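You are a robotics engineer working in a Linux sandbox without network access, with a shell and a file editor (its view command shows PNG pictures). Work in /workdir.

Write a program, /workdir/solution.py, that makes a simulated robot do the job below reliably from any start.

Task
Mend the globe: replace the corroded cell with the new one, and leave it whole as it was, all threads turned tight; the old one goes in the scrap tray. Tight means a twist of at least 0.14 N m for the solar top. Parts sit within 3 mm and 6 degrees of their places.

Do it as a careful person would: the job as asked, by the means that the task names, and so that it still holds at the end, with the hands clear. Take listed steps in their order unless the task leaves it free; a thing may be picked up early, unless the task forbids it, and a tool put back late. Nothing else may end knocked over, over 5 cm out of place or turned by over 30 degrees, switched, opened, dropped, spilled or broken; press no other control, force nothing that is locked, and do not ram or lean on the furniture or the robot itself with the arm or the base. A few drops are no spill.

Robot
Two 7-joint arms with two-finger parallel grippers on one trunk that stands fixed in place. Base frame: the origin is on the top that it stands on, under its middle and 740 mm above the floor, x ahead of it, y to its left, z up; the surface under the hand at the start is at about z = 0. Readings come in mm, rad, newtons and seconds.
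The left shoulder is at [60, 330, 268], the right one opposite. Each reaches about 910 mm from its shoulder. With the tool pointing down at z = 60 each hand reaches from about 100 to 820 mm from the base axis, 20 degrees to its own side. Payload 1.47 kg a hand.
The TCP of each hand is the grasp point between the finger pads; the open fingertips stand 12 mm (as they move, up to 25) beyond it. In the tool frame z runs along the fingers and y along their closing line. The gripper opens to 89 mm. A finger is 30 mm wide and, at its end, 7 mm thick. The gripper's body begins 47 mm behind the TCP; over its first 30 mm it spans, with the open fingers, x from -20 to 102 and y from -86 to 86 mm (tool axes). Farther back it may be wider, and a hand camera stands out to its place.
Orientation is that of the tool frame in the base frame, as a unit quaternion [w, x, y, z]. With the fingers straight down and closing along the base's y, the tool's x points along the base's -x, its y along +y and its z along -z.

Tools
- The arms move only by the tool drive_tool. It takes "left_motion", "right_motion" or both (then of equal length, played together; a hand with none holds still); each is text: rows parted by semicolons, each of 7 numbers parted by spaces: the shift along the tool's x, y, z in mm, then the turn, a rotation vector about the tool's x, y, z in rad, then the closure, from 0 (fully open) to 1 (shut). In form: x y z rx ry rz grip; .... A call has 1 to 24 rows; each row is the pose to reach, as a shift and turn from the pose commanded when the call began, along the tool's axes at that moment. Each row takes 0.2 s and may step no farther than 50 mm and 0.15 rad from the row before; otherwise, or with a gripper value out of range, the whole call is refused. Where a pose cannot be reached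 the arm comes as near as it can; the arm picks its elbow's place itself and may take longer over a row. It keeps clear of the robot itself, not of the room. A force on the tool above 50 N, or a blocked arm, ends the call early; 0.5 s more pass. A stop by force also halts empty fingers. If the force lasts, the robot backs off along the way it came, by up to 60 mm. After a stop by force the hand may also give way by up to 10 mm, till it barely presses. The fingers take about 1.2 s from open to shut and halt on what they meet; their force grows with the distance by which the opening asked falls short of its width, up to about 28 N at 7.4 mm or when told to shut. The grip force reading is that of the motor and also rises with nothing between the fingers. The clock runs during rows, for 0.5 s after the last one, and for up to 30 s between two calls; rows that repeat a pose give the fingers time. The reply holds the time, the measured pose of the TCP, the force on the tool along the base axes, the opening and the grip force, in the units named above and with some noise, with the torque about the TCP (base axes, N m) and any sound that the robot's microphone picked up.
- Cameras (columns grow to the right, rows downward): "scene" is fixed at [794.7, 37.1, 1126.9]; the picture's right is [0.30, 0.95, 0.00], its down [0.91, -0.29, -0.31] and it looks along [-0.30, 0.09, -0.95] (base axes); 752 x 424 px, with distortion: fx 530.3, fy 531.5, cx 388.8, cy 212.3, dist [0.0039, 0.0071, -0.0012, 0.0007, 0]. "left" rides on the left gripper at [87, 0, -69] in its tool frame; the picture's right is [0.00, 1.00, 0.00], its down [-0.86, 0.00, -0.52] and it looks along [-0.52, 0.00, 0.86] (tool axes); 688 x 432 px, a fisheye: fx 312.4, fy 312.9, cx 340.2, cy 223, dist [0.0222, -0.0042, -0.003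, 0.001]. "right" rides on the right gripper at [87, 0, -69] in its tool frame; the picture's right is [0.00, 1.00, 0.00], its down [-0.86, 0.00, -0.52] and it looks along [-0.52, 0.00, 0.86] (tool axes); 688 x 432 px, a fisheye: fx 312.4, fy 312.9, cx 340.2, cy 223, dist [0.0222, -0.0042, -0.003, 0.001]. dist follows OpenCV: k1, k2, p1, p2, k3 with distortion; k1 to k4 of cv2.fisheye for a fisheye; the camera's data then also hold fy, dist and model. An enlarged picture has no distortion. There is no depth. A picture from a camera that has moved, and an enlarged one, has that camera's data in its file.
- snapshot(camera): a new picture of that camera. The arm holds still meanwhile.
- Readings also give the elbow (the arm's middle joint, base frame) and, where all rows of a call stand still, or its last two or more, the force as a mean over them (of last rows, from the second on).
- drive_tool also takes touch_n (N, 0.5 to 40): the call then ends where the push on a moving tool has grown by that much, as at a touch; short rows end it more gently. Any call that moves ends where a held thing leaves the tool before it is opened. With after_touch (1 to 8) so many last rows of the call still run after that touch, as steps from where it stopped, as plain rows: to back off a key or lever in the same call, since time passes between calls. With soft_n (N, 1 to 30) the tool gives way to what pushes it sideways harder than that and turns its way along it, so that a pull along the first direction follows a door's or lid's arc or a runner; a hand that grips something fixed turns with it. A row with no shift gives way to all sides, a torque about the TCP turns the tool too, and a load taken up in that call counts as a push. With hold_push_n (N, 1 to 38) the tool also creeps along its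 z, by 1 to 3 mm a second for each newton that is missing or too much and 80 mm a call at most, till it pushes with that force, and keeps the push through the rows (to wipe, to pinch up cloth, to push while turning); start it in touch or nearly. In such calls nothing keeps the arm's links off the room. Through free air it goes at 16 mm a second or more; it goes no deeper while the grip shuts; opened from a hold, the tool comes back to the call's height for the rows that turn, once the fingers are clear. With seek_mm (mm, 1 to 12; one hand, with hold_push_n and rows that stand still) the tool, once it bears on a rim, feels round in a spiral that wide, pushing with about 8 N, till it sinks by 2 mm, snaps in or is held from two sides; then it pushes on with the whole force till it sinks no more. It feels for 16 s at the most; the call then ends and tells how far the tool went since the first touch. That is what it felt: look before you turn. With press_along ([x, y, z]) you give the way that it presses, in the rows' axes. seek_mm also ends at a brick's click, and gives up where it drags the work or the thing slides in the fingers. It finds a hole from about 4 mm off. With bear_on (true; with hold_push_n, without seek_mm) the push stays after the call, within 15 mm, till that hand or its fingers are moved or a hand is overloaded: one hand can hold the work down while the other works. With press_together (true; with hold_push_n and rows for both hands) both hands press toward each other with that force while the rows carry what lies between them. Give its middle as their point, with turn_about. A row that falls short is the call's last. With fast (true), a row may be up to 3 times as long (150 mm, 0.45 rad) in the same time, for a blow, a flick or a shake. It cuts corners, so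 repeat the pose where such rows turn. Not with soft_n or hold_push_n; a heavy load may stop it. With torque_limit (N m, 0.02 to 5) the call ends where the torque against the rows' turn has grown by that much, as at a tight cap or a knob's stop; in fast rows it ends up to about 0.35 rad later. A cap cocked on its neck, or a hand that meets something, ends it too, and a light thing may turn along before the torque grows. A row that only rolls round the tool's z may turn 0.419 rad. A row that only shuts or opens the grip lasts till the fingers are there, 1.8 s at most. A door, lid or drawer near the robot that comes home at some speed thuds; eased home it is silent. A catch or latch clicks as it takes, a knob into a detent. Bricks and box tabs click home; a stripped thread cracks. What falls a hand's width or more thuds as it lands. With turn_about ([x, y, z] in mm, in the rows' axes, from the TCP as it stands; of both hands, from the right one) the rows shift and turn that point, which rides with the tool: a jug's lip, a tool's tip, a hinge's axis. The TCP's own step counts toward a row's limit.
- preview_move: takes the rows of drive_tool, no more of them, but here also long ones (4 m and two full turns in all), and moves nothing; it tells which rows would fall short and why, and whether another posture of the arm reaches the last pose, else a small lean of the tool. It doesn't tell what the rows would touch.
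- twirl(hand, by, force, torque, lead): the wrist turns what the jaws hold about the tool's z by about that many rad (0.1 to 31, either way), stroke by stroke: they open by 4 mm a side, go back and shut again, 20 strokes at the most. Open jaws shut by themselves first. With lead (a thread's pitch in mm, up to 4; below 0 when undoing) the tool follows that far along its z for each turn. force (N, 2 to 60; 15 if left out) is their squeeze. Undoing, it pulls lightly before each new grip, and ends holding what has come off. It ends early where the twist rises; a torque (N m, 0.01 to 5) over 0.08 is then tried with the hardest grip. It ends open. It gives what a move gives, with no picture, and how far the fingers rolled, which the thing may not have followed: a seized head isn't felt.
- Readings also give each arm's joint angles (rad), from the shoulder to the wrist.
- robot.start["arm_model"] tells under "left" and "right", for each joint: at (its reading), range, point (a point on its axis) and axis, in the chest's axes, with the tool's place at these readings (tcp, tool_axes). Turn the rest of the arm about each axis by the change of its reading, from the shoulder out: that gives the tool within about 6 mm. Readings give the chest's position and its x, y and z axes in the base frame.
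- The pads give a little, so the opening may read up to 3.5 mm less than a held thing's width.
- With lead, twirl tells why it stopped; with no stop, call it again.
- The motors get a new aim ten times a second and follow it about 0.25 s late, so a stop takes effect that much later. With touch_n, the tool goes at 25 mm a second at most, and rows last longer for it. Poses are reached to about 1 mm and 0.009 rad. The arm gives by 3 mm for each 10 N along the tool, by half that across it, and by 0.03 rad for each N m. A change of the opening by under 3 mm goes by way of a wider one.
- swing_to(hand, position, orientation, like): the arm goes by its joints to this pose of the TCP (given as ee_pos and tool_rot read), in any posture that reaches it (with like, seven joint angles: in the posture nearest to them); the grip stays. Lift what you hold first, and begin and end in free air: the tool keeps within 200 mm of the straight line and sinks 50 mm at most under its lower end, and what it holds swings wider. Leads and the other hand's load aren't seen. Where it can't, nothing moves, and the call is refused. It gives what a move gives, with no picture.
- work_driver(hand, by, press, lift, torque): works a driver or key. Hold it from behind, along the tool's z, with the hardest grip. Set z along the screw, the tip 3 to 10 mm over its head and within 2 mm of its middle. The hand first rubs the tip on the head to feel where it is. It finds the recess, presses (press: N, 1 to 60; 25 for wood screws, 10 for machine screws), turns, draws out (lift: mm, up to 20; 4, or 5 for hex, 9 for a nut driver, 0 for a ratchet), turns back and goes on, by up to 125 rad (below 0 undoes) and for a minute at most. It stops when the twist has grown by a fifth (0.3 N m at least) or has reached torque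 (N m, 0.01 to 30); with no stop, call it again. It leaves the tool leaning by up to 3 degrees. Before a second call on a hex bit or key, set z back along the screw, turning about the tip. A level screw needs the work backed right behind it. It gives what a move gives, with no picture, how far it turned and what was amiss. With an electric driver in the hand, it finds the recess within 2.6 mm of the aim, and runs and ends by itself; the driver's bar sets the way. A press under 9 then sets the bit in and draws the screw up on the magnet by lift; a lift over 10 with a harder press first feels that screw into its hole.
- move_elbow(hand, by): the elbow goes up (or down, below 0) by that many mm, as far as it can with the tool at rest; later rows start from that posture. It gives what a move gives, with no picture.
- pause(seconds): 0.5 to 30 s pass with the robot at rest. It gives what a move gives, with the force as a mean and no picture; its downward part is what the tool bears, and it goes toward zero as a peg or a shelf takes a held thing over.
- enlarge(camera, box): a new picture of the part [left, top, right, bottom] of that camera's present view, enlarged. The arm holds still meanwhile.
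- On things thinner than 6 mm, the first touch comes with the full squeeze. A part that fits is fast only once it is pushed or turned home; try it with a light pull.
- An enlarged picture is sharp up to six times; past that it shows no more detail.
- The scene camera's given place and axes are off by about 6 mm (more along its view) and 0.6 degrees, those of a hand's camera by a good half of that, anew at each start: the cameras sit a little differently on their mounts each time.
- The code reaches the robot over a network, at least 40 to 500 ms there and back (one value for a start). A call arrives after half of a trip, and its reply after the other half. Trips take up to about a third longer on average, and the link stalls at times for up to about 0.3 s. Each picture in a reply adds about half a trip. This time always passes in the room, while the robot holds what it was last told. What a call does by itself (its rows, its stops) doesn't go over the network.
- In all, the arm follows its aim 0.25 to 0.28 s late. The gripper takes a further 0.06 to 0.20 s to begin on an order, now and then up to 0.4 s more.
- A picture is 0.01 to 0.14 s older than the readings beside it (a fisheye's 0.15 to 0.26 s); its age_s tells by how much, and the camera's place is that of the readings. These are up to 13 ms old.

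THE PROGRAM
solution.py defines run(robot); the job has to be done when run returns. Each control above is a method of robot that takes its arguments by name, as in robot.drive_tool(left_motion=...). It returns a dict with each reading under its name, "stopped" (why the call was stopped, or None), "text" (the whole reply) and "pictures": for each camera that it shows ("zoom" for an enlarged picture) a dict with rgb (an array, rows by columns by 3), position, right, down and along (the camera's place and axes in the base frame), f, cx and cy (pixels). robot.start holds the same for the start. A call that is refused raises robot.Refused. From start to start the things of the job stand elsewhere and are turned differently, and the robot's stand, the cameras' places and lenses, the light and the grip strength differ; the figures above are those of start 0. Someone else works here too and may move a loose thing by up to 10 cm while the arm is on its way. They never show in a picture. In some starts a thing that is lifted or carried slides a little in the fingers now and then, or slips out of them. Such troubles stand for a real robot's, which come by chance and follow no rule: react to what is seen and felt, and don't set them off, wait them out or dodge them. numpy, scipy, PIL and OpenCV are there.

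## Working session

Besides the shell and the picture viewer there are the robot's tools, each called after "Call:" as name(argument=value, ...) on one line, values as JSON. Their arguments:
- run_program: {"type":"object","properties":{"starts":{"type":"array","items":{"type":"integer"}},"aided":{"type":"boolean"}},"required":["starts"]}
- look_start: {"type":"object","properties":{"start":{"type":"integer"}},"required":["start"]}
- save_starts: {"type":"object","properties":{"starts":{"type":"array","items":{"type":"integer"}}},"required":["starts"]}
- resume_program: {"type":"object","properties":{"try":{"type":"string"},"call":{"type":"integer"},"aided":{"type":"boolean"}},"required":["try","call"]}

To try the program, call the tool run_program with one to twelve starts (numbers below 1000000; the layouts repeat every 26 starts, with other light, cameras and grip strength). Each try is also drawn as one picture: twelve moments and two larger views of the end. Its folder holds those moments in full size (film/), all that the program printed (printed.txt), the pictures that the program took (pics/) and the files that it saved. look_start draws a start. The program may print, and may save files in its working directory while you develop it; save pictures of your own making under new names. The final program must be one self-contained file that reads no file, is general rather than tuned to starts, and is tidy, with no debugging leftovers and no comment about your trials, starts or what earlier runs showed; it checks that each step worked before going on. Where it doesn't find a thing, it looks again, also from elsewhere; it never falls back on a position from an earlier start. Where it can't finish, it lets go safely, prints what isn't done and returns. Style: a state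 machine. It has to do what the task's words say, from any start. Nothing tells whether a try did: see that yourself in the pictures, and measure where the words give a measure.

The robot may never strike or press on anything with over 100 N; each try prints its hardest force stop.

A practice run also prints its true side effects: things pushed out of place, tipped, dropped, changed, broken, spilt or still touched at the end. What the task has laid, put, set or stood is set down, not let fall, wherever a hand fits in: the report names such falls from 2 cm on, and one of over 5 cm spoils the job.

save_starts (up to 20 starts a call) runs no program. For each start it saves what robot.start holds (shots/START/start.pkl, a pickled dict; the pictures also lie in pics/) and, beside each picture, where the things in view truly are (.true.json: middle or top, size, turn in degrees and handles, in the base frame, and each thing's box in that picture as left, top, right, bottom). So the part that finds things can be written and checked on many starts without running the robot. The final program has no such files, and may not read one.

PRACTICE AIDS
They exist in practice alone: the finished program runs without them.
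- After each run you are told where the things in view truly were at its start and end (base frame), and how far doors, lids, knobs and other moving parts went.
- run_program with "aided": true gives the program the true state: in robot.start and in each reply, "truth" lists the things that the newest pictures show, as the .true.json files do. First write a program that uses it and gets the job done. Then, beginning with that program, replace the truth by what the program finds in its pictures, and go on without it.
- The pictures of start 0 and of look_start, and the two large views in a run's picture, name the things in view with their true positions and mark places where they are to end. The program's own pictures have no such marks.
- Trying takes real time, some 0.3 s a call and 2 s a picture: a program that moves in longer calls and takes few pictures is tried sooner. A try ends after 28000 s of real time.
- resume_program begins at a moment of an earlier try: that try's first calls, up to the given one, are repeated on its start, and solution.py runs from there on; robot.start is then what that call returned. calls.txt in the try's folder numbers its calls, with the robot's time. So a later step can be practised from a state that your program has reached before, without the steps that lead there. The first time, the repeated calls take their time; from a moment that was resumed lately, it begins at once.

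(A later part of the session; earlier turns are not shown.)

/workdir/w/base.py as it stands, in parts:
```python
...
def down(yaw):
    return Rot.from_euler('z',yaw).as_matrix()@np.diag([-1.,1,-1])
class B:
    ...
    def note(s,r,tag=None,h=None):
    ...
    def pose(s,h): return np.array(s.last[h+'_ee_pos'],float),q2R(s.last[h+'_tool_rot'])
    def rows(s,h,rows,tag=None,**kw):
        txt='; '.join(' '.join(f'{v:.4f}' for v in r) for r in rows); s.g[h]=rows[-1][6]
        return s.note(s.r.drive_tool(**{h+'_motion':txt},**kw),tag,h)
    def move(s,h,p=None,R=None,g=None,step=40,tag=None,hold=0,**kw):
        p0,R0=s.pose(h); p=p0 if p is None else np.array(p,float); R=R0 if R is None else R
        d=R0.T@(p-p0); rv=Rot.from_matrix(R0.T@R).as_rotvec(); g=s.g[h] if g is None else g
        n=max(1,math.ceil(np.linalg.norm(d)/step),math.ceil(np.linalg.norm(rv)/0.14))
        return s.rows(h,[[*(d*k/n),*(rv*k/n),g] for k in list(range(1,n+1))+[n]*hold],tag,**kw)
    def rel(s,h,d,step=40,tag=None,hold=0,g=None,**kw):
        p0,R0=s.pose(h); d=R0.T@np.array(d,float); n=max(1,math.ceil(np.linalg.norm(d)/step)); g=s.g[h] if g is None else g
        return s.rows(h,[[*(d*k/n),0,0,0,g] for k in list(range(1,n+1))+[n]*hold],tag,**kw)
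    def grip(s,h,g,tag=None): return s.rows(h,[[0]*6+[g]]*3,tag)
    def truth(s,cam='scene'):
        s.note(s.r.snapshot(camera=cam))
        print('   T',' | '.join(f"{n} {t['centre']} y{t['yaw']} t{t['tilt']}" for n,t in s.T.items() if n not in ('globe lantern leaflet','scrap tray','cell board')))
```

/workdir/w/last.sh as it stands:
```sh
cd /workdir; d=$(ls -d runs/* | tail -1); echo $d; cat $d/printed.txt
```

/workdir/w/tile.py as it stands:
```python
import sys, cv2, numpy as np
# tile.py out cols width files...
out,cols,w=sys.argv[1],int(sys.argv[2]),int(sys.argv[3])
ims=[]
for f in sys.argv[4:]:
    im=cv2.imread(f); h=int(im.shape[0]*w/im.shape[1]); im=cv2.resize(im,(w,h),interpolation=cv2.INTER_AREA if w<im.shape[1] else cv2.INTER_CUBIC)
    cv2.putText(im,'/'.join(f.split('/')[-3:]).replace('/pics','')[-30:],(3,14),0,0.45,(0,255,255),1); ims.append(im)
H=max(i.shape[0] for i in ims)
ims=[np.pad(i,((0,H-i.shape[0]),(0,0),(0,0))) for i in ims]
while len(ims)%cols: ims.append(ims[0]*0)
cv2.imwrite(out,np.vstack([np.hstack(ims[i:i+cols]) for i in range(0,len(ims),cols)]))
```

View /workdir/w/t.png

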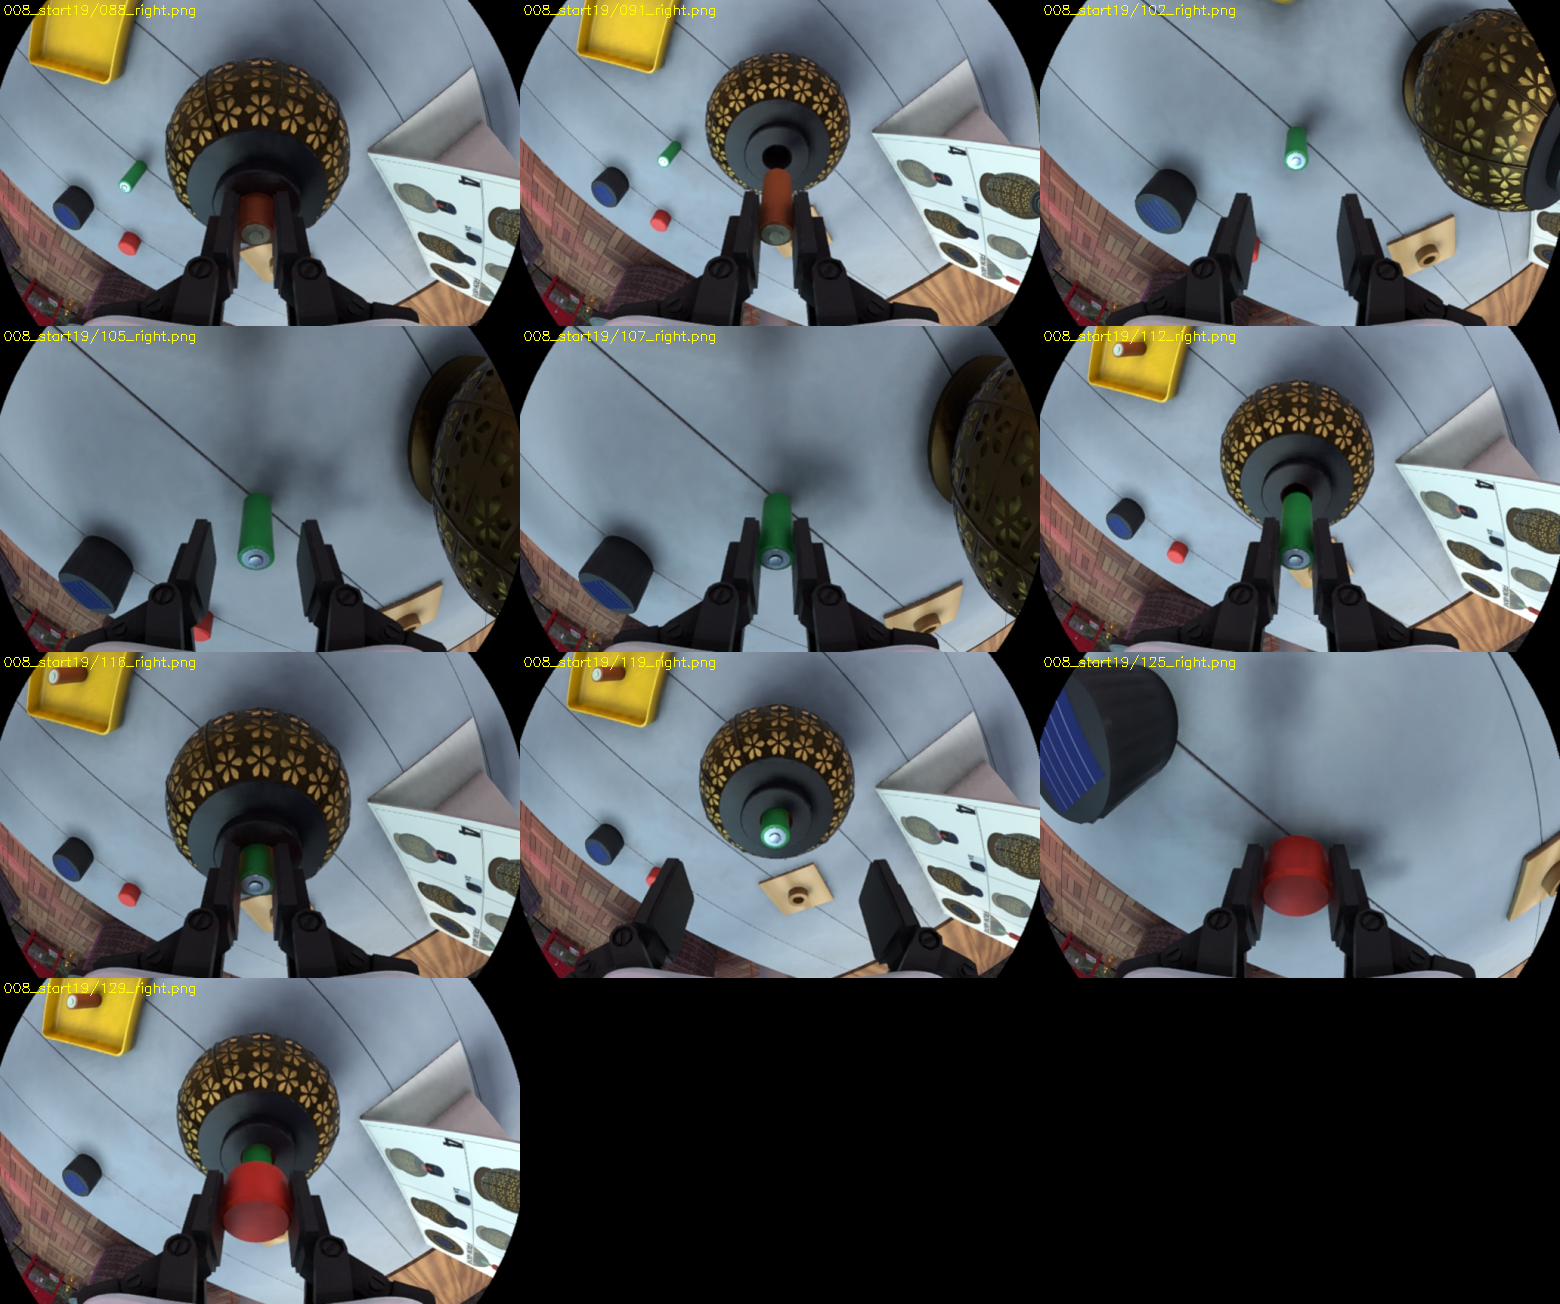

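```bash
cd /workdir; tail -1 runs/008_start19/calls.txt; cat w/base.py - > solution.py <<'E'
def run(robot):
    b=B(robot,dict(right=1)); h='right'
    def at(p,tag=None,yaw=0):
        b.move(h,p,down(yaw),hold=1); b.move(h,p,down(yaw),hold=1,tag=tag)
    b.rel(h,[0,0,3],tag='back',hold=2)
    b.grip(h,0,'open')
    b.rel(h,[0,0,60])
    b.move(h,[480,-119,230]); at([480,-119,33],'top'); b.grip(h,1,'grip')
    b.rel(h,[0,0,210]); at([358,172,215],'over',yaw=1.0); b.truth(h)
    b.rel(h,[0,0,-50],step=3,touch_n=4,tag='touch'); b.truth(h)
    for k in range(9):
        b.rows(h,[[0,0,0,0,0,0.4,1],[0,0,0,0,0,0.4,1]],'turn',hold_push_n=4,torque_limit=0.12); 
    b.truth(h)
    for k in range(3):
        r=b.note(robot.twirl(hand=h,by=6.28,force=20,lead=3,torque=0.2),'twirl',h)
        b.truth(h)
        if r['stopped']: break
    b.grip(h,1,'grip')
    for k in range(14):
        b.rows(h,[[0,0,0,0,0,0.01,1]]*4,'turn')
    b.truth(h)
E
```

```text
114 203.7 s snapshot
```

Call:
resume_program(try="runs/008_start19", call=114, aided=true)

```text
start 19: the program ran to its end; ended at 298 s after 41 calls; force stops 0; side effects: globe top is still touched; picture: runs/009_start19/film.png
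truly, at the start (base frame, mm): globe lantern middle [358.0, 172.0, 72.0], turned 48.0 degrees; new cell middle [415.0, 22.0, 25.0], turned 175.0 degrees; solar top middle [358.0, 172.0, 156.0], turned 48.0 degrees; scrap tray top [229.0, -24.0, 4.0], turned 69.0 degrees; scrap tray middle [229.0, -24.0, 14.0], turned 69.0 degrees; globe lantern leaflet middle [485.0, 513.0, 133.0], turned 42.0 degrees
truly, at the end (base frame, mm): globe lantern middle [359.0, 171.0, 72.0], turned 43.0 degrees; new cell middle [359.0, 170.0, 139.0], turned 170.0 degrees; solar top middle [359.0, 171.0, 156.0], turned 161.0 degrees; corroded cell middle [228.0, -22.0, 29.0], turned 48.0 degrees; scrap tray top [229.0, -24.0, 4.0], turned 69.0 degrees; cell board middle [587.0, 208.0, 12.0], turned 27.0 degrees; scrap tray middle [229.0, -24.0, 14.0], turned 69.0 degrees; globe lantern leaflet middle [485.0, 513.0, 133.0], turned 42.0 degrees
| new cell [359.0, 171.0, 139.0] y174.0 t0 | contact cap [359.0, 172.0, 157.0] y47.0 t0 | solar top [359.0, 172.0, 159.0] y142.0 t0 | corroded cell [228.0, -22.0, 29.0] y48.0 t0
[twirl] t=273.8 the twist at the wrist rose to the torque asked for right p=[358.8, 171.6, 167.4] F=[0.5, 0.0, -0.3] M=[-0.03, -0.04, 0.03] w=72.2 gf=0.1 j7=0.218
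     > fingers rolled: 5.62
     > strokes: 5
   T globe lantern [359.0, 172.0, 72.0] y44.0 t0 | new cell [359.0, 171.0, 139.0] y171.0 t0 | contact cap [359.0, 172.0, 157.0] y43.0 t0 | solar top [359.0, 172.0, 156.0] y168.0 t0 | corroded cell [228.0, -22.0, 29.0] y48.0 t0
[grip] t=276.0  right p=[358.8, 171.6, 167.6] F=[0.5, 0.5, 0.4] M=[0.03, 0.06, -0.02] w=57.9 gf=26.6 j7=0.218
[turn] t=277.5  right p=[358.8, 171.6, 167.6] F=[0.8, 0.4, 0.5] M=[-0.04, -0.02, 0.2] w=57.9 gf=27.0 j7=0.222
[turn] t=279.1  right p=[358.8, 171.6, 167.5] F=[0.2, -0.6, -0.5] M=[0.03, -0.02, 0.28] w=57.9 gf=27.4 j7=0.232
[turn] t=280.6  right p=[358.8, 171.6, 167.5] F=[0.4, -0.6, 0.2] M=[-0.02, 0.01, 0.23] w=57.9 gf=27.4 j7=0.241
[turn] t=282.1  right p=[358.8, 171.6, 167.5] F=[0.0, 0.2, -0.2] M=[-0.02, -0.01, 0.19] w=57.9 gf=26.6 j7=0.253
[turn] t=283.6  right p=[358.8, 171.6, 167.5] F=[2.3, 0.1, 2.4] M=[-0.01, 0.01, 0.22] w=57.9 gf=27.0 j7=0.264
[turn] t=285.1  right p=[358.8, 171.5, 167.5] F=[2.7, 1.5, -0.4] M=[-0.02, 0.04, 0.2] w=57.9 gf=27.2 j7=0.265
[turn] t=286.6  right p=[358.8, 171.5, 167.5] F=[3.0, 1.1, -0.5] M=[0.0, 0.04, 0.24] w=57.9 gf=27.4 j7=0.276
[turn] t=288.1  right p=[358.8, 171.4, 167.5] F=[2.6, 0.9, -0.3] M=[-0.04, 0.01, 0.23] w=57.9 gf=27.1 j7=0.288
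[turn] t=289.6  right p=[358.8, 171.3, 167.5] F=[2.9, 1.8, 0.3] M=[0.0, 0.01, 0.27] w=57.9 gf=26.6 j7=0.293
[turn] t=291.1  right p=[358.8, 171.2, 167.5] F=[1.0, 0.7, 0.7] M=[-0.03, -0.02, 0.27] w=57.9 gf=27.0 j7=0.304
[turn] t=292.6  right p=[358.8, 171.3, 167.5] F=[0.3, -0.4, -0.5] M=[-0.04, -0.01, 0.27] w=57.9 gf=27.1 j7=0.316
[turn] t=294.1  right p=[358.8, 171.3, 167.5] F=[1.4, 0.4, -0.9] M=[-0.02, 0.01, 0.2] w=57.9 gf=27.2 j7=0.326
[turn] t=295.7  right p=[358.8, 171.3, 167.5] F=[-0.2, 0.1, -0.1] M=[-0.01, 0.01, 0.29] w=57.9 gf=27.4 j7=0.333
[turn] t=297.2  right p=[358.8, 171.3, 167.5] F=[0.1, -0.4, -0.5] M=[0.0, -0.03, 0.4] w=57.9 gf=27.2 j7=0.339
   T globe lantern [359.0, 171.0, 72.0] y43.0 t0 | new cell [359.0, 170.0, 139.0] y170.0 t0 | contact cap [359.0, 171.0, 157.0] y42.0 t0 | solar top [359.0, 171.0, 156.0] y161.0 t0 | corroded cell [228.0, -22.0, 29.0] y48.0 t0
```

```bash
cd /workdir; sh w/last.sh | sed 's/| new cell.*| solar/| solar/; s/| corroded.*//'
```

```text
runs/009_start19
[back] t=204.6  right p=[358.3, 172.2, 172.9] F=[-1.5, -2.3, 8.3] M=[0.0, 0.07, 0.02] w=33.6 gf=27.6 j7=-1.623
[open] t=207.1  right p=[358.5, 172.3, 172.4] F=[0.1, -0.8, 0.3] M=[0.03, -0.01, 0.0] w=88.8 gf=0.0 j7=-1.623
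[top] t=215.1  right p=[479.5, -119.1, 33.0] F=[-0.6, 0.1, -1.8] M=[-0.01, 0.01, 0.03] w=88.8 gf=0.1 j7=-1.937
[grip] t=217.2  right p=[479.5, -119.3, 33.1] F=[-0.9, -0.5, 1.1] M=[0.01, -0.02, -0.01] w=58.2 gf=27.7 j7=-1.939
[over] t=222.8  right p=[357.3, 171.9, 215.1] F=[-0.1, -1.4, -0.2] M=[-0.01, -0.02, 0.04] w=58.2 gf=27.4 j7=-2.592
   T globe lantern [358.0, 172.0, 72.0] y48.0 t0 | solar top [358.0, 173.0, 204.0] y-12.0 t0 
[touch] t=227.2 stopped in row 17 (right hand): the force on the tool changed by as mu right p=[357.9, 171.5, 171.7] F=[-0.3, 2.7, 0.1] M=[-0.11, -0.06, 0.04] w=58.2 gf=27.9 j7=-2.567
   T globe lantern [358.0, 172.0, 72.0] y48.0 t0 | solar top [358.0, 172.0, 161.0] y-12.0 t0 
[turn] t=228.6  right p=[357.7, 171.7, 171.5] F=[-1.7, 0.1, 5.3] M=[-0.08, 0.02, -0.01] w=58.2 gf=27.6 j7=-2.197
[turn] t=229.8  right p=[357.6, 172.0, 171.3] F=[-1.6, -0.1, 3.4] M=[-0.07, 0.06, 0.01] w=58.2 gf=26.9 j7=-1.829
[turn] t=230.9  right p=[357.6, 172.2, 171.0] F=[-0.7, 3.5, 3.3] M=[-0.17, -0.03, 0.02] w=58.2 gf=27.2 j7=-1.463
[turn] t=232.1  right p=[357.6, 172.1, 171.0] F=[0.5, 5.5, 2.5] M=[-0.07, 0.3, -0.01] w=58.2 gf=27.5 j7=-1.093
[turn] t=233.2  right p=[358.0, 172.1, 170.8] F=[0.6, 4.3, 2.3] M=[-0.03, 0.29, -0.03] w=58.2 gf=27.9 j7=-0.733
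[turn] t=234.3  right p=[358.7, 172.3, 170.7] F=[0.7, 4.6, 2.3] M=[0.11, 0.28, -0.02] w=58.2 gf=27.4 j7=-0.365
[turn] t=235.5  right p=[359.1, 172.3, 170.5] F=[2.1, 4.3, 3.2] M=[-0.07, 0.06, 0.01] w=58.2 gf=27.1 j7=-0.003
[turn] t=236.6  right p=[359.5, 172.2, 170.3] F=[1.3, 3.7, 3.8] M=[0.11, 0.06, -0.02] w=58.2 gf=27.6 j7=0.361
[turn] t=237.8  right p=[359.6, 171.9, 170.1] F=[0.0, 2.7, 2.6] M=[-0.05, 0.07, 0.01] w=58.2 gf=27.1 j7=0.73
   T globe lantern [359.0, 172.0, 72.0] y47.0 t0 | solar top [359.0, 172.0, 159.0] y142.0 t0 
[twirl] t=273.8 the twist at the wrist rose to the torque asked for right p=[358.8, 171.6, 167.4] F=[0.5, 0.0, -0.3] M=[-0.03, -0.04, 0.03] w=72.2 gf=0.1 j7=0.218
     > fingers rolled: 5.62
     > strokes: 5
   T globe lantern [359.0, 172.0, 72.0] y44.0 t0 | solar top [359.0, 172.0, 156.0] y168.0 t0 
[grip] t=276.0  right p=[358.8, 171.6, 167.6] F=[0.5, 0.5, 0.4] M=[0.03, 0.06, -0.02] w=57.9 gf=26.6 j7=0.218
[turn] t=277.5  right p=[358.8, 171.6, 167.6] F=[0.8, 0.4, 0.5] M=[-0.04, -0.02, 0.2] w=57.9 gf=27.0 j7=0.222
[turn] t=279.1  right p=[358.8, 171.6, 167.5] F=[0.2, -0.6, -0.5] M=[0.03, -0.02, 0.28] w=57.9 gf=27.4 j7=0.232
[turn] t=280.6  right p=[358.8, 171.6, 167.5] F=[0.4, -0.6, 0.2] M=[-0.02, 0.01, 0.23] w=57.9 gf=27.4 j7=0.241
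[turn] t=282.1  right p=[358.8, 171.6, 167.5] F=[0.0, 0.2, -0.2] M=[-0.02, -0.01, 0.19] w=57.9 gf=26.6 j7=0.253
[turn] t=283.6  right p=[358.8, 171.6, 167.5] F=[2.3, 0.1, 2.4] M=[-0.01, 0.01, 0.22] w=57.9 gf=27.0 j7=0.264
[turn] t=285.1  right p=[358.8, 171.5, 167.5] F=[2.7, 1.5, -0.4] M=[-0.02, 0.04, 0.2] w=57.9 gf=27.2 j7=0.265
[turn] t=286.6  right p=[358.8, 171.5, 167.5] F=[3.0, 1.1, -0.5] M=[0.0, 0.04, 0.24] w=57.9 gf=27.4 j7=0.276
[turn] t=288.1  right p=[358.8, 171.4, 167.5] F=[2.6, 0.9, -0.3] M=[-0.04, 0.01, 0.23] w=57.9 gf=27.1 j7=0.288
[turn] t=289.6  right p=[358.8, 171.3, 167.5] F=[2.9, 1.8, 0.3] M=[0.0, 0.01, 0.27] w=57.9 gf=26.6 j7=0.293
[turn] t=291.1  right p=[358.8, 171.2, 167.5] F=[1.0, 0.7, 0.7] M=[-0.03, -0.02, 0.27] w=57.9 gf=27.0 j7=0.304
[turn] t=292.6  right p=[358.8, 171.3, 167.5] F=[0.3, -0.4, -0.5] M=[-0.04, -0.01, 0.27] w=57.9 gf=27.1 j7=0.316
[turn] t=294.1  right p=[358.8, 171.3, 167.5] F=[1.4, 0.4, -0.9] M=[-0.02, 0.01, 0.2] w=57.9 gf=27.2 j7=0.326
[turn] t=295.7  right p=[358.8, 171.3, 167.5] F=[-0.2, 0.1, -0.1] M=[-0.01, 0.01, 0.29] w=57.9 gf=27.4 j7=0.333
[turn] t=297.2  right p=[358.8, 171.3, 167.5] F=[0.1, -0.4, -0.5] M=[0.0, -0.03, 0.4] w=57.9 gf=27.2 j7=0.339
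   T globe lantern [359.0, 171.0, 72.0] y43.0 t0 | solar top [359.0, 171.0, 156.0] y161.0 t0 
```

```bash
cd /workdir; cat w/base.py - > solution.py <<'E'
def run(robot):
    b=B(robot)
    def pv(h,p,R):
        p0,R0=b.pose(h); d=R0.T@(np.array(p)-p0); rv=Rot.from_matrix(R0.T@R).as_rotvec()
        r=robot.preview_move(**{h+'_motion':' '.join(f'{v:.3f}' for v in [*d,*rv,0])})
        print(h,p,{k:v for k,v in r.items() if k not in('pictures','truth')})
    pv('left',[12,-141,250],down(0))
    pv('left',[0,0,250],down(0))
    pv('left',[116,-129,250],down(0))
    pv('right',[12,-141,250],down(0))
    pv('right',[800,200,60],down(0))
    b.move('right',[400,-200,330],down(0),tag='r')
    b.move('left',[330,330,330],down(0),tag='l')
    # left looks sideways at right gripper and the mast
    Rl=Rot.from_euler('x',-1.0).as_matrix()@down(-1.57)
    b.move('left',[400,120,330],down(-1.57),tag='l')
    b.move('left',[400,120,330],Rl,tag='l')
    robot.snapshot(camera='left')
    robot.enlarge(camera='left',box=[200,50,500,330])
    b.move('right',[400,-200,330],down(1.57),tag='r',g=0.5)
    robot.enlarge(camera='left',box=[200,50,500,330])
    b.move('left',[400,120,330],down(-1.57),tag='l')
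    b.move('left',[350,0,330],down(-3.1),tag='l')
    robot.snapshot(camera='left')
    b.move('left',[350,0,330],Rot.from_euler('y',0.8).as_matrix()@down(-3.1),tag='l')
    robot.snapshot(camera='left')
    robot.snapshot(camera='scene')
    print(b.last['left_joint angles'],b.last['right_joint angles'])
E
```

```text
(no output)
```

Call:
run_program(starts=[22], aided=true)

```text
start 22: the program ran to its end; ended at 19 s after 19 calls; force stops 0; side effects: none; picture: runs/010_start22/film.png
truly, at the start (base frame, mm): globe lantern middle [442.0, 32.0, 72.0], turned 26.0 degrees; new cell middle [627.0, -70.0, 25.0], turned -47.0 degrees; solar top middle [442.0, 32.0, 156.0], turned 26.0 degrees; scrap tray top [240.0, -113.0, 4.0], turned 0.0 degrees; scrap tray middle [240.0, -113.0, 14.0], turned 0.0 degrees
truly, at the end (base frame, mm): globe lantern middle [442.0, 32.0, 72.0], turned 26.0 degrees; new cell middle [627.0, -70.0, 25.0], turned -47.0 degrees; solar top middle [442.0, 32.0, 156.0], turned 26.0 degrees; scrap tray top [240.0, -113.0, 4.0], turned 0.0 degrees; scrap tray middle [240.0, -113.0, 14.0], turned 0.0 degrees
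': ''}
left [0, 0, 250] {'stopped': None, 'text': "left hand would fall short: row 1 (row 1: the arm would meet the robot's body; short by 67.0 mm and 0.0 rad; no clear posture reaches the last pose from here; it does with the tool turned by [-0.524, 0.0, 0.0] rad about the base axes)", 'left hand would fall short': "row 1 (row 1: the arm would meet the robot's body; short by 67.0 mm and 0.0 rad; no clear posture reaches the last pose from here; it does with the tool turned by [-0.524, 0.0, 0.0] rad about the base axes)"}
left [116, -129, 250] {'stopped': None, 'text': 'every row is in reach', 'every row is in reach': ''}
right [12, -141, 250] {'stopped': None, 'text': 'every row is in reach', 'every row is in reach': ''}
right [800, 200, 60] {'stopped': None, 'text': 'right hand would fall short: row 1 (row 1: the arm is stretched; short by 221.0 mm and 0.0 rad; no clear posture reaches the last pose from here)', 'right hand would fall short': 'row 1 (row 1: the arm is stretched; short by 221.0 mm and 0.0 rad; no clear posture reaches the last pose from here)'}
[r] t=2.1  right p=[400.7, -200.0, 329.5] F=[-0.3, 0.1, 1.0] M=[-0.04, -0.02, -0.01] w=88.8 gf=0.1 j7=-2.574
[l] t=4.6  left p=[329.3, 328.9, 333.8] F=[-0.2, 0.8, -0.1] M=[-0.03, 0.0, 0.02] w=88.8 gf=0.0 j7=-2.635
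[l] t=7.9  left p=[399.8, 120.4, 326.8] F=[0.1, -0.6, -0.3] M=[-0.02, -0.06, -0.01] w=88.8 gf=0.1 j7=-3.058
[l] t=9.4  left p=[400.2, 120.7, 328.9] F=[0.1, 0.0, -0.4] M=[-0.03, 0.01, -0.03] w=88.8 gf=0.1 j7=-3.06
     > left hand out of reach, approached as far as the arm can: row 4 (row 4: joint 2, 7 at its end (1 is at the shoulder); short by 1.0 mm and 0.087 rad)
[r] t=13.9  right p=[399.9, -200.7, 331.2] F=[1.1, 0.6, -0.1] M=[-0.04, 0.0, 0.0] w=43.7 gf=0.1 j7=-3.063
[l] t=16.5  left p=[400.0, 120.1, 329.5] F=[0.0, 0.7, -0.2] M=[0.01, 0.02, 0.01] w=88.8 gf=0.0 j7=-3.028
[l] t=17.4  left p=[394.8, 112.0, 329.7] F=[0.9, -0.2, 0.4] M=[0.01, -0.04, 0.0] w=88.8 gf=0.1 j7=-3.06
     > left hand out of reach, approached as far as the arm can: row 1 (row 1: joint 1, 7 at its end (1 is at the shoulder); short by 3.0 mm and 0.035 rad)
[l] t=18.7  left p=[394.9, 112.1, 329.6] F=[0.7, 0.5, -0.1] M=[-0.01, 0.0, 0.01] w=88.8 gf=0.0 j7=-3.06
     > left hand out of reach, approached as far as the arm can: row 1 (row 1: joint 1, 7 at its end (1 is at the shoulder); short by 10.0 mm and 0.14 rad)
[3.058, -1.759, -0.436, 1.855, -1.412, 2.704, -3.06] [2.756, -1.745, -0.466, 1.937, -1.232, 2.651, -3.063]
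```

```bash
cd /workdir; sh w/last.sh | cut -c1-900; d=$(ls -d runs/* | tail -1); python3 w/tile.py w/t.png 3 600 $(ls $d/pics/*.png | grep -v 000_)
```

```text
runs/010_start22
left [12, -141, 250] {'stopped': None, 'text': 'every row is in reach', 'every row is in reach': ''}
left [0, 0, 250] {'stopped': None, 'text': "left hand would fall short: row 1 (row 1: the arm would meet the robot's body; short by 67.0 mm and 0.0 rad; no clear posture reaches the last pose from here; it does with the tool turned by [-0.524, 0.0, 0.0] rad about the base axes)", 'left hand would fall short': "row 1 (row 1: the arm would meet the robot's body; short by 67.0 mm and 0.0 rad; no clear posture reaches the last pose from here; it does with the tool turned by [-0.524, 0.0, 0.0] rad about the base axes)"}
left [116, -129, 250] {'stopped': None, 'text': 'every row is in reach', 'every row is in reach': ''}
right [12, -141, 250] {'stopped': None, 'text': 'every row is in reach', 'every row is in reach': ''}
right [800, 200, 60] {'stopped': None, 'text': 'right hand would fall short: row 1 (row 1: the arm is stretched; short by 221.0 mm and 0.0 rad; no clear posture reaches the last pose from here)', 'right hand would fall short': 'row 1 (row 1: the arm is stretched; short by 221.0 mm and 0.0 rad; no clear posture reaches the last pose from here)'}
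[r] t=2.1  right p=[400.7, -200.0, 329.5] F=[-0.3, 0.1, 1.0] M=[-0.04, -0.02, -0.01] w=88.8 gf=0.1 j7=-2.574
[l] t=4.6  left p=[329.3, 328.9, 333.8] F=[-0.2, 0.8, -0.1] M=[-0.03, 0.0, 0.02] w=88.8 gf=0.0 j7=-2.635
[l] t=7.9  left p=[399.8, 120.4, 326.8] F=[0.1, -0.6, -0.3] M=[-0.02, -0.06, -0.01] w=88.8 gf=0.1 j7=-3.058
[l] t=9.4  left p=[400.2, 120.7, 328.9] F=[0.1, 0.0, -0.4] M=[-0.03, 0.01, -0.03] w=88.8 gf=0.1 j7=-3.06
     > left hand out of reach, approached as far as the arm can: row 4 (row 4: joint 2, 7 at its end (1 is at the shoulder); short by 1.0 mm and 0.087 rad)
[r] t=13.9  right p=[399.9, -200.7, 331.2] F=[1.1, 0.6, -0.1] M=[-0.04, 0.0, 0.0] w=43.7 gf=0.1 j7=-3.063
[l] t=16.5  left p=[400.0, 120.1, 329.5] F=[0.0, 0.7, -0.2] M=[0.01, 0.02, 0.01] w=88.8 gf=0.0 j7=-3.028
[l] t=17.4  left p=[394.8, 112.0, 329.7] F=[0.9, -0.2, 0.4] M=[0.01, -0.04, 0.0] w=88.8 gf=0.1 j7=-3.06
     > left hand out of reach, approached as far as the arm can: row 1 (row 1: joint 1, 7 at its end (1 is at the shoulder); short by 3.0 mm and 0.035 rad)
[l] t=18.7  left p=[394.9, 112.1, 329.6] F=[0.7, 0.5, -0.1] M=[-0.01, 0.0, 0.01] w=88.8 gf=0.0 j7=-3.06
     > left hand out of reach, approached as far as the arm can: row 1 (row 1: joint 1, 7 at its end (1 is at the shoulder); short by 10.0 mm and 0.14 rad)
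[3.058, -1.759, -0.436, 1.855, -1.412, 2.704, -3.06] [2.756, -1.745, -0.466, 1.937, -1.232, 2.651, -3.063]
```

View /workdir/w/t.png

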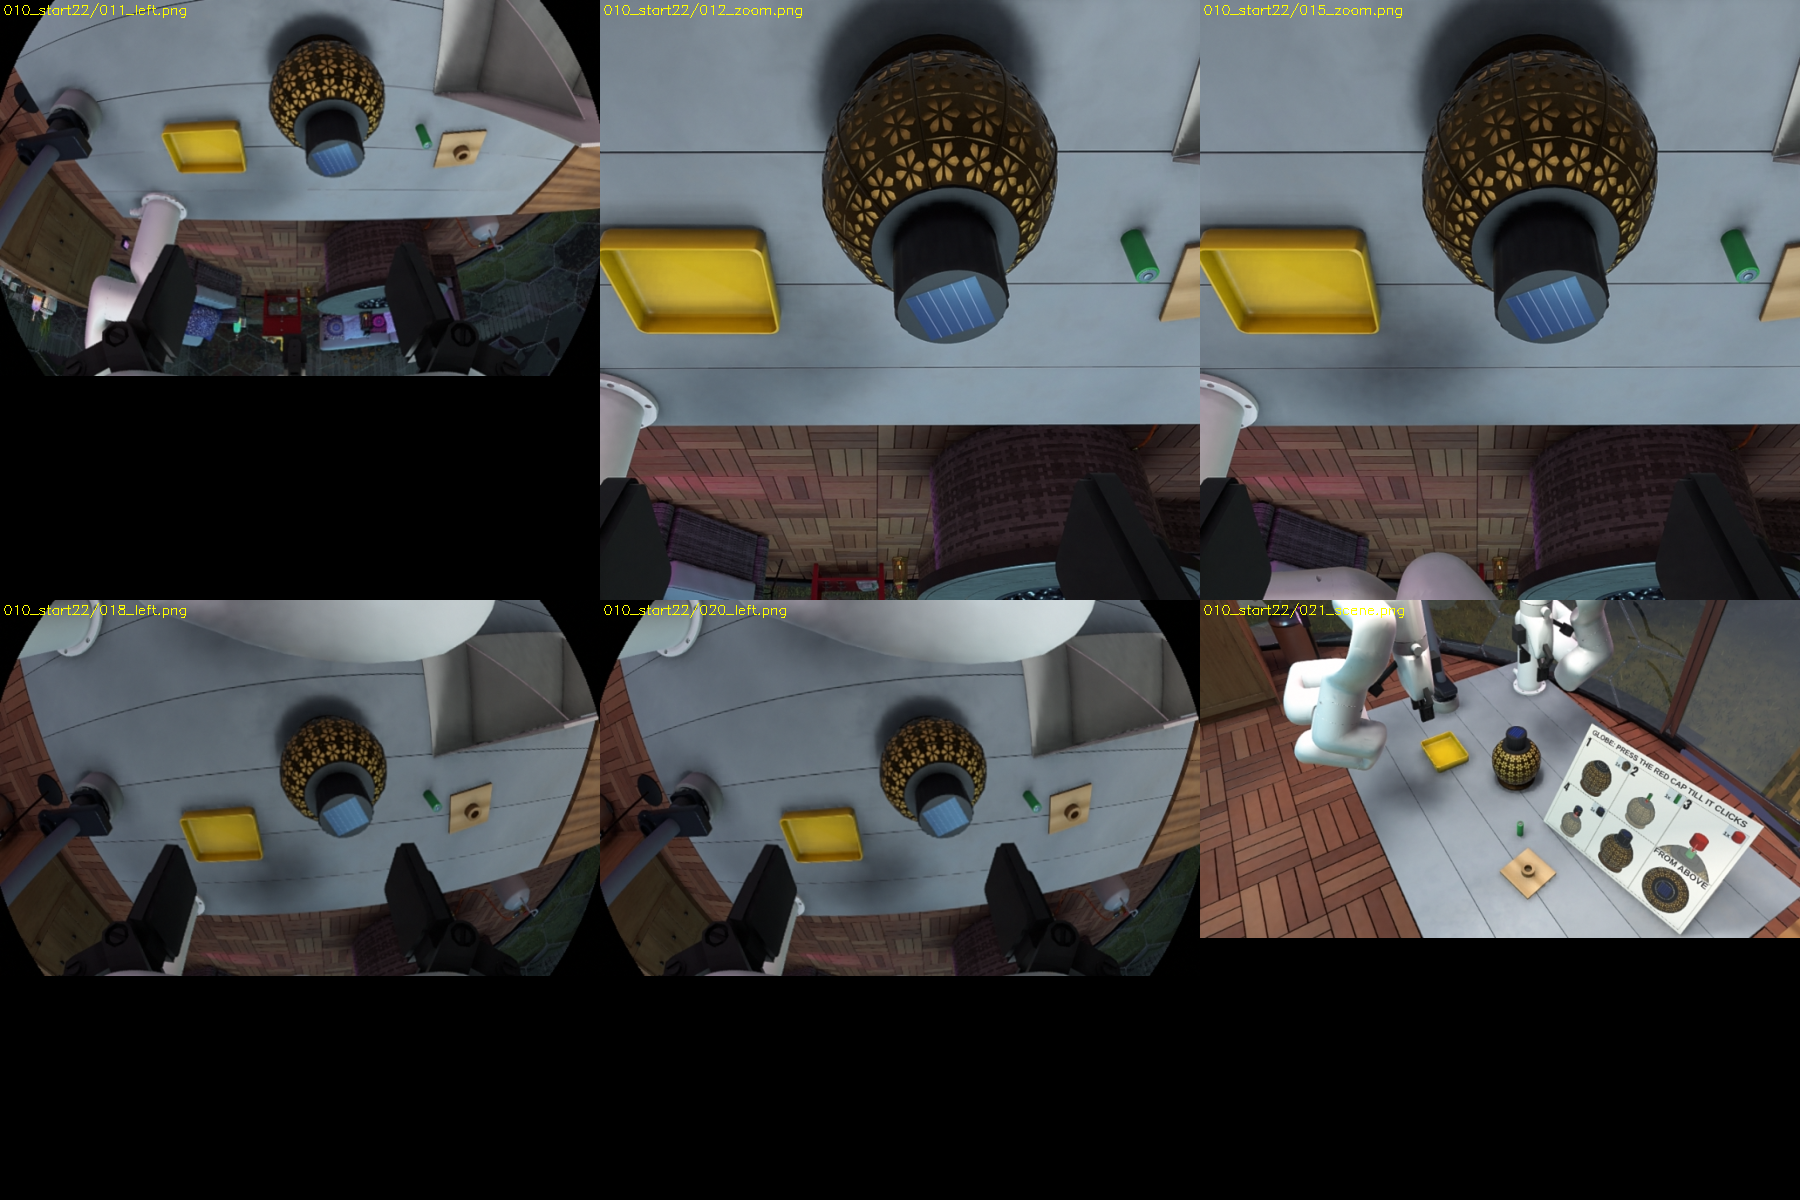

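```bash
cd /workdir; cat > w/util.py <<'E'
import pickle, json, numpy as np, cv2
def load(s):
    d=pickle.load(open(f'/workdir/shots/{s}/start.pkl','rb')); T={}
    for ss in (s,s%26,s%26+26):
        for c in ('scene','left','right'):
            try:
                for t in json.load(open(f'/workdir/shots/{ss}/pics/000_{c}.true.json'))['things']:
                    t['c']=np.array(t.get('centre',t.get('top'))); T.setdefault(t['name'],t)
            except FileNotFoundError: pass
    return d,T
def proj(p,P):
    d=np.asarray(P,float)-p['position']; x,y,z=d@p['right'],d@p['down'],d@p['along']
    x,y=x/z,y/z; r2=x*x+y*y; k=p.get('dist')
    if p.get('model')=='radial':
        f=1+k[0]*r2+k[1]*r2**2; x,y=x*f+2*k[2]*x*y+k[3]*(r2+2*x*x),y*f+k[2]*(r2+2*y*y)+2*k[3]*x*y
    elif p.get('model')=='fisheye':
        r=np.sqrt(r2)+1e-9; t=np.arctan(r); f=t*(1+k[0]*t**2+k[1]*t**4+k[2]*t**6+k[3]*t**8)/r; x,y=x*f,y*f
    return np.stack([p['f']*x+p['cx'],p.get('fy',p['f'])*y+p['cy']],-1)
E
cat > w/o.py <<'E'
from util import *
ims=[];R=[]
for s in (19,7,3,22):
    d,T=load(s); p=d['pictures']['scene']; im=p['rgb'][:,:,::-1].copy()
    def line(P,c=(0,0,255)): cv2.polylines(im,[np.round(proj(p,P)*16).astype(np.int32)],False,c,1,cv2.LINE_AA,4)
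    a=np.linspace(0,6.3,30)
    for z in (0,40,100): line(np.c_[50*np.cos(a),50*np.sin(a),0*a+z])
    line([[0,0,0],[0,0,600]],(0,255,0))
    if 'globe lantern leaflet' in T:
        t=T['globe lantern leaflet']; y=np.radians(t['yaw']); u=np.array([np.cos(y),np.sin(y),0]); v=np.array([-np.sin(y),np.cos(y),0]); c=t['c']*[1,1,0]; Z=np.array([0,0,1])
        line([c+u*i+v*j+Z*k for i,j,k in((-210,-96,0),(210,-96,0),(210,38,265),(-210,38,265),(-210,-96,0),(-210,96,0),(210,96,0),(210,-96,0))])
    ims.append(im)
cv2.imwrite('t.png',np.vstack([np.hstack(ims[:2]),np.hstack(ims[2:])]))
for s in range(40):
    d,T=load(s); p=d['pictures']['scene']
    if 'globe lantern leaflet' not in T: continue
    t=T['globe lantern leaflet']; y=np.radians(t['yaw']); u=np.array([np.cos(y),np.sin(y),0]); v=np.array([-np.sin(y),np.cos(y),0]); c=t['c']*[1,1,0]; Z=np.array([0,0,1])
    U,V=np.meshgrid(np.linspace(-230,230,460),np.linspace(1.05,-.05,327))
    P=c+U[...,None]*u+(-96+134*V[...,None])*v+265*V[...,None]*Z
    uv=proj(p,P).astype(np.float32); R.append(cv2.remap(p['rgb'][:,:,::-1],uv[...,0],uv[...,1],cv2.INTER_LINEAR))
cv2.imwrite('t2.png',cv2.resize(np.median(R,0).astype(np.uint8),None,fx=2,fy=2))
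E
cd w; python3 o.py
```

```text
(no output)
```

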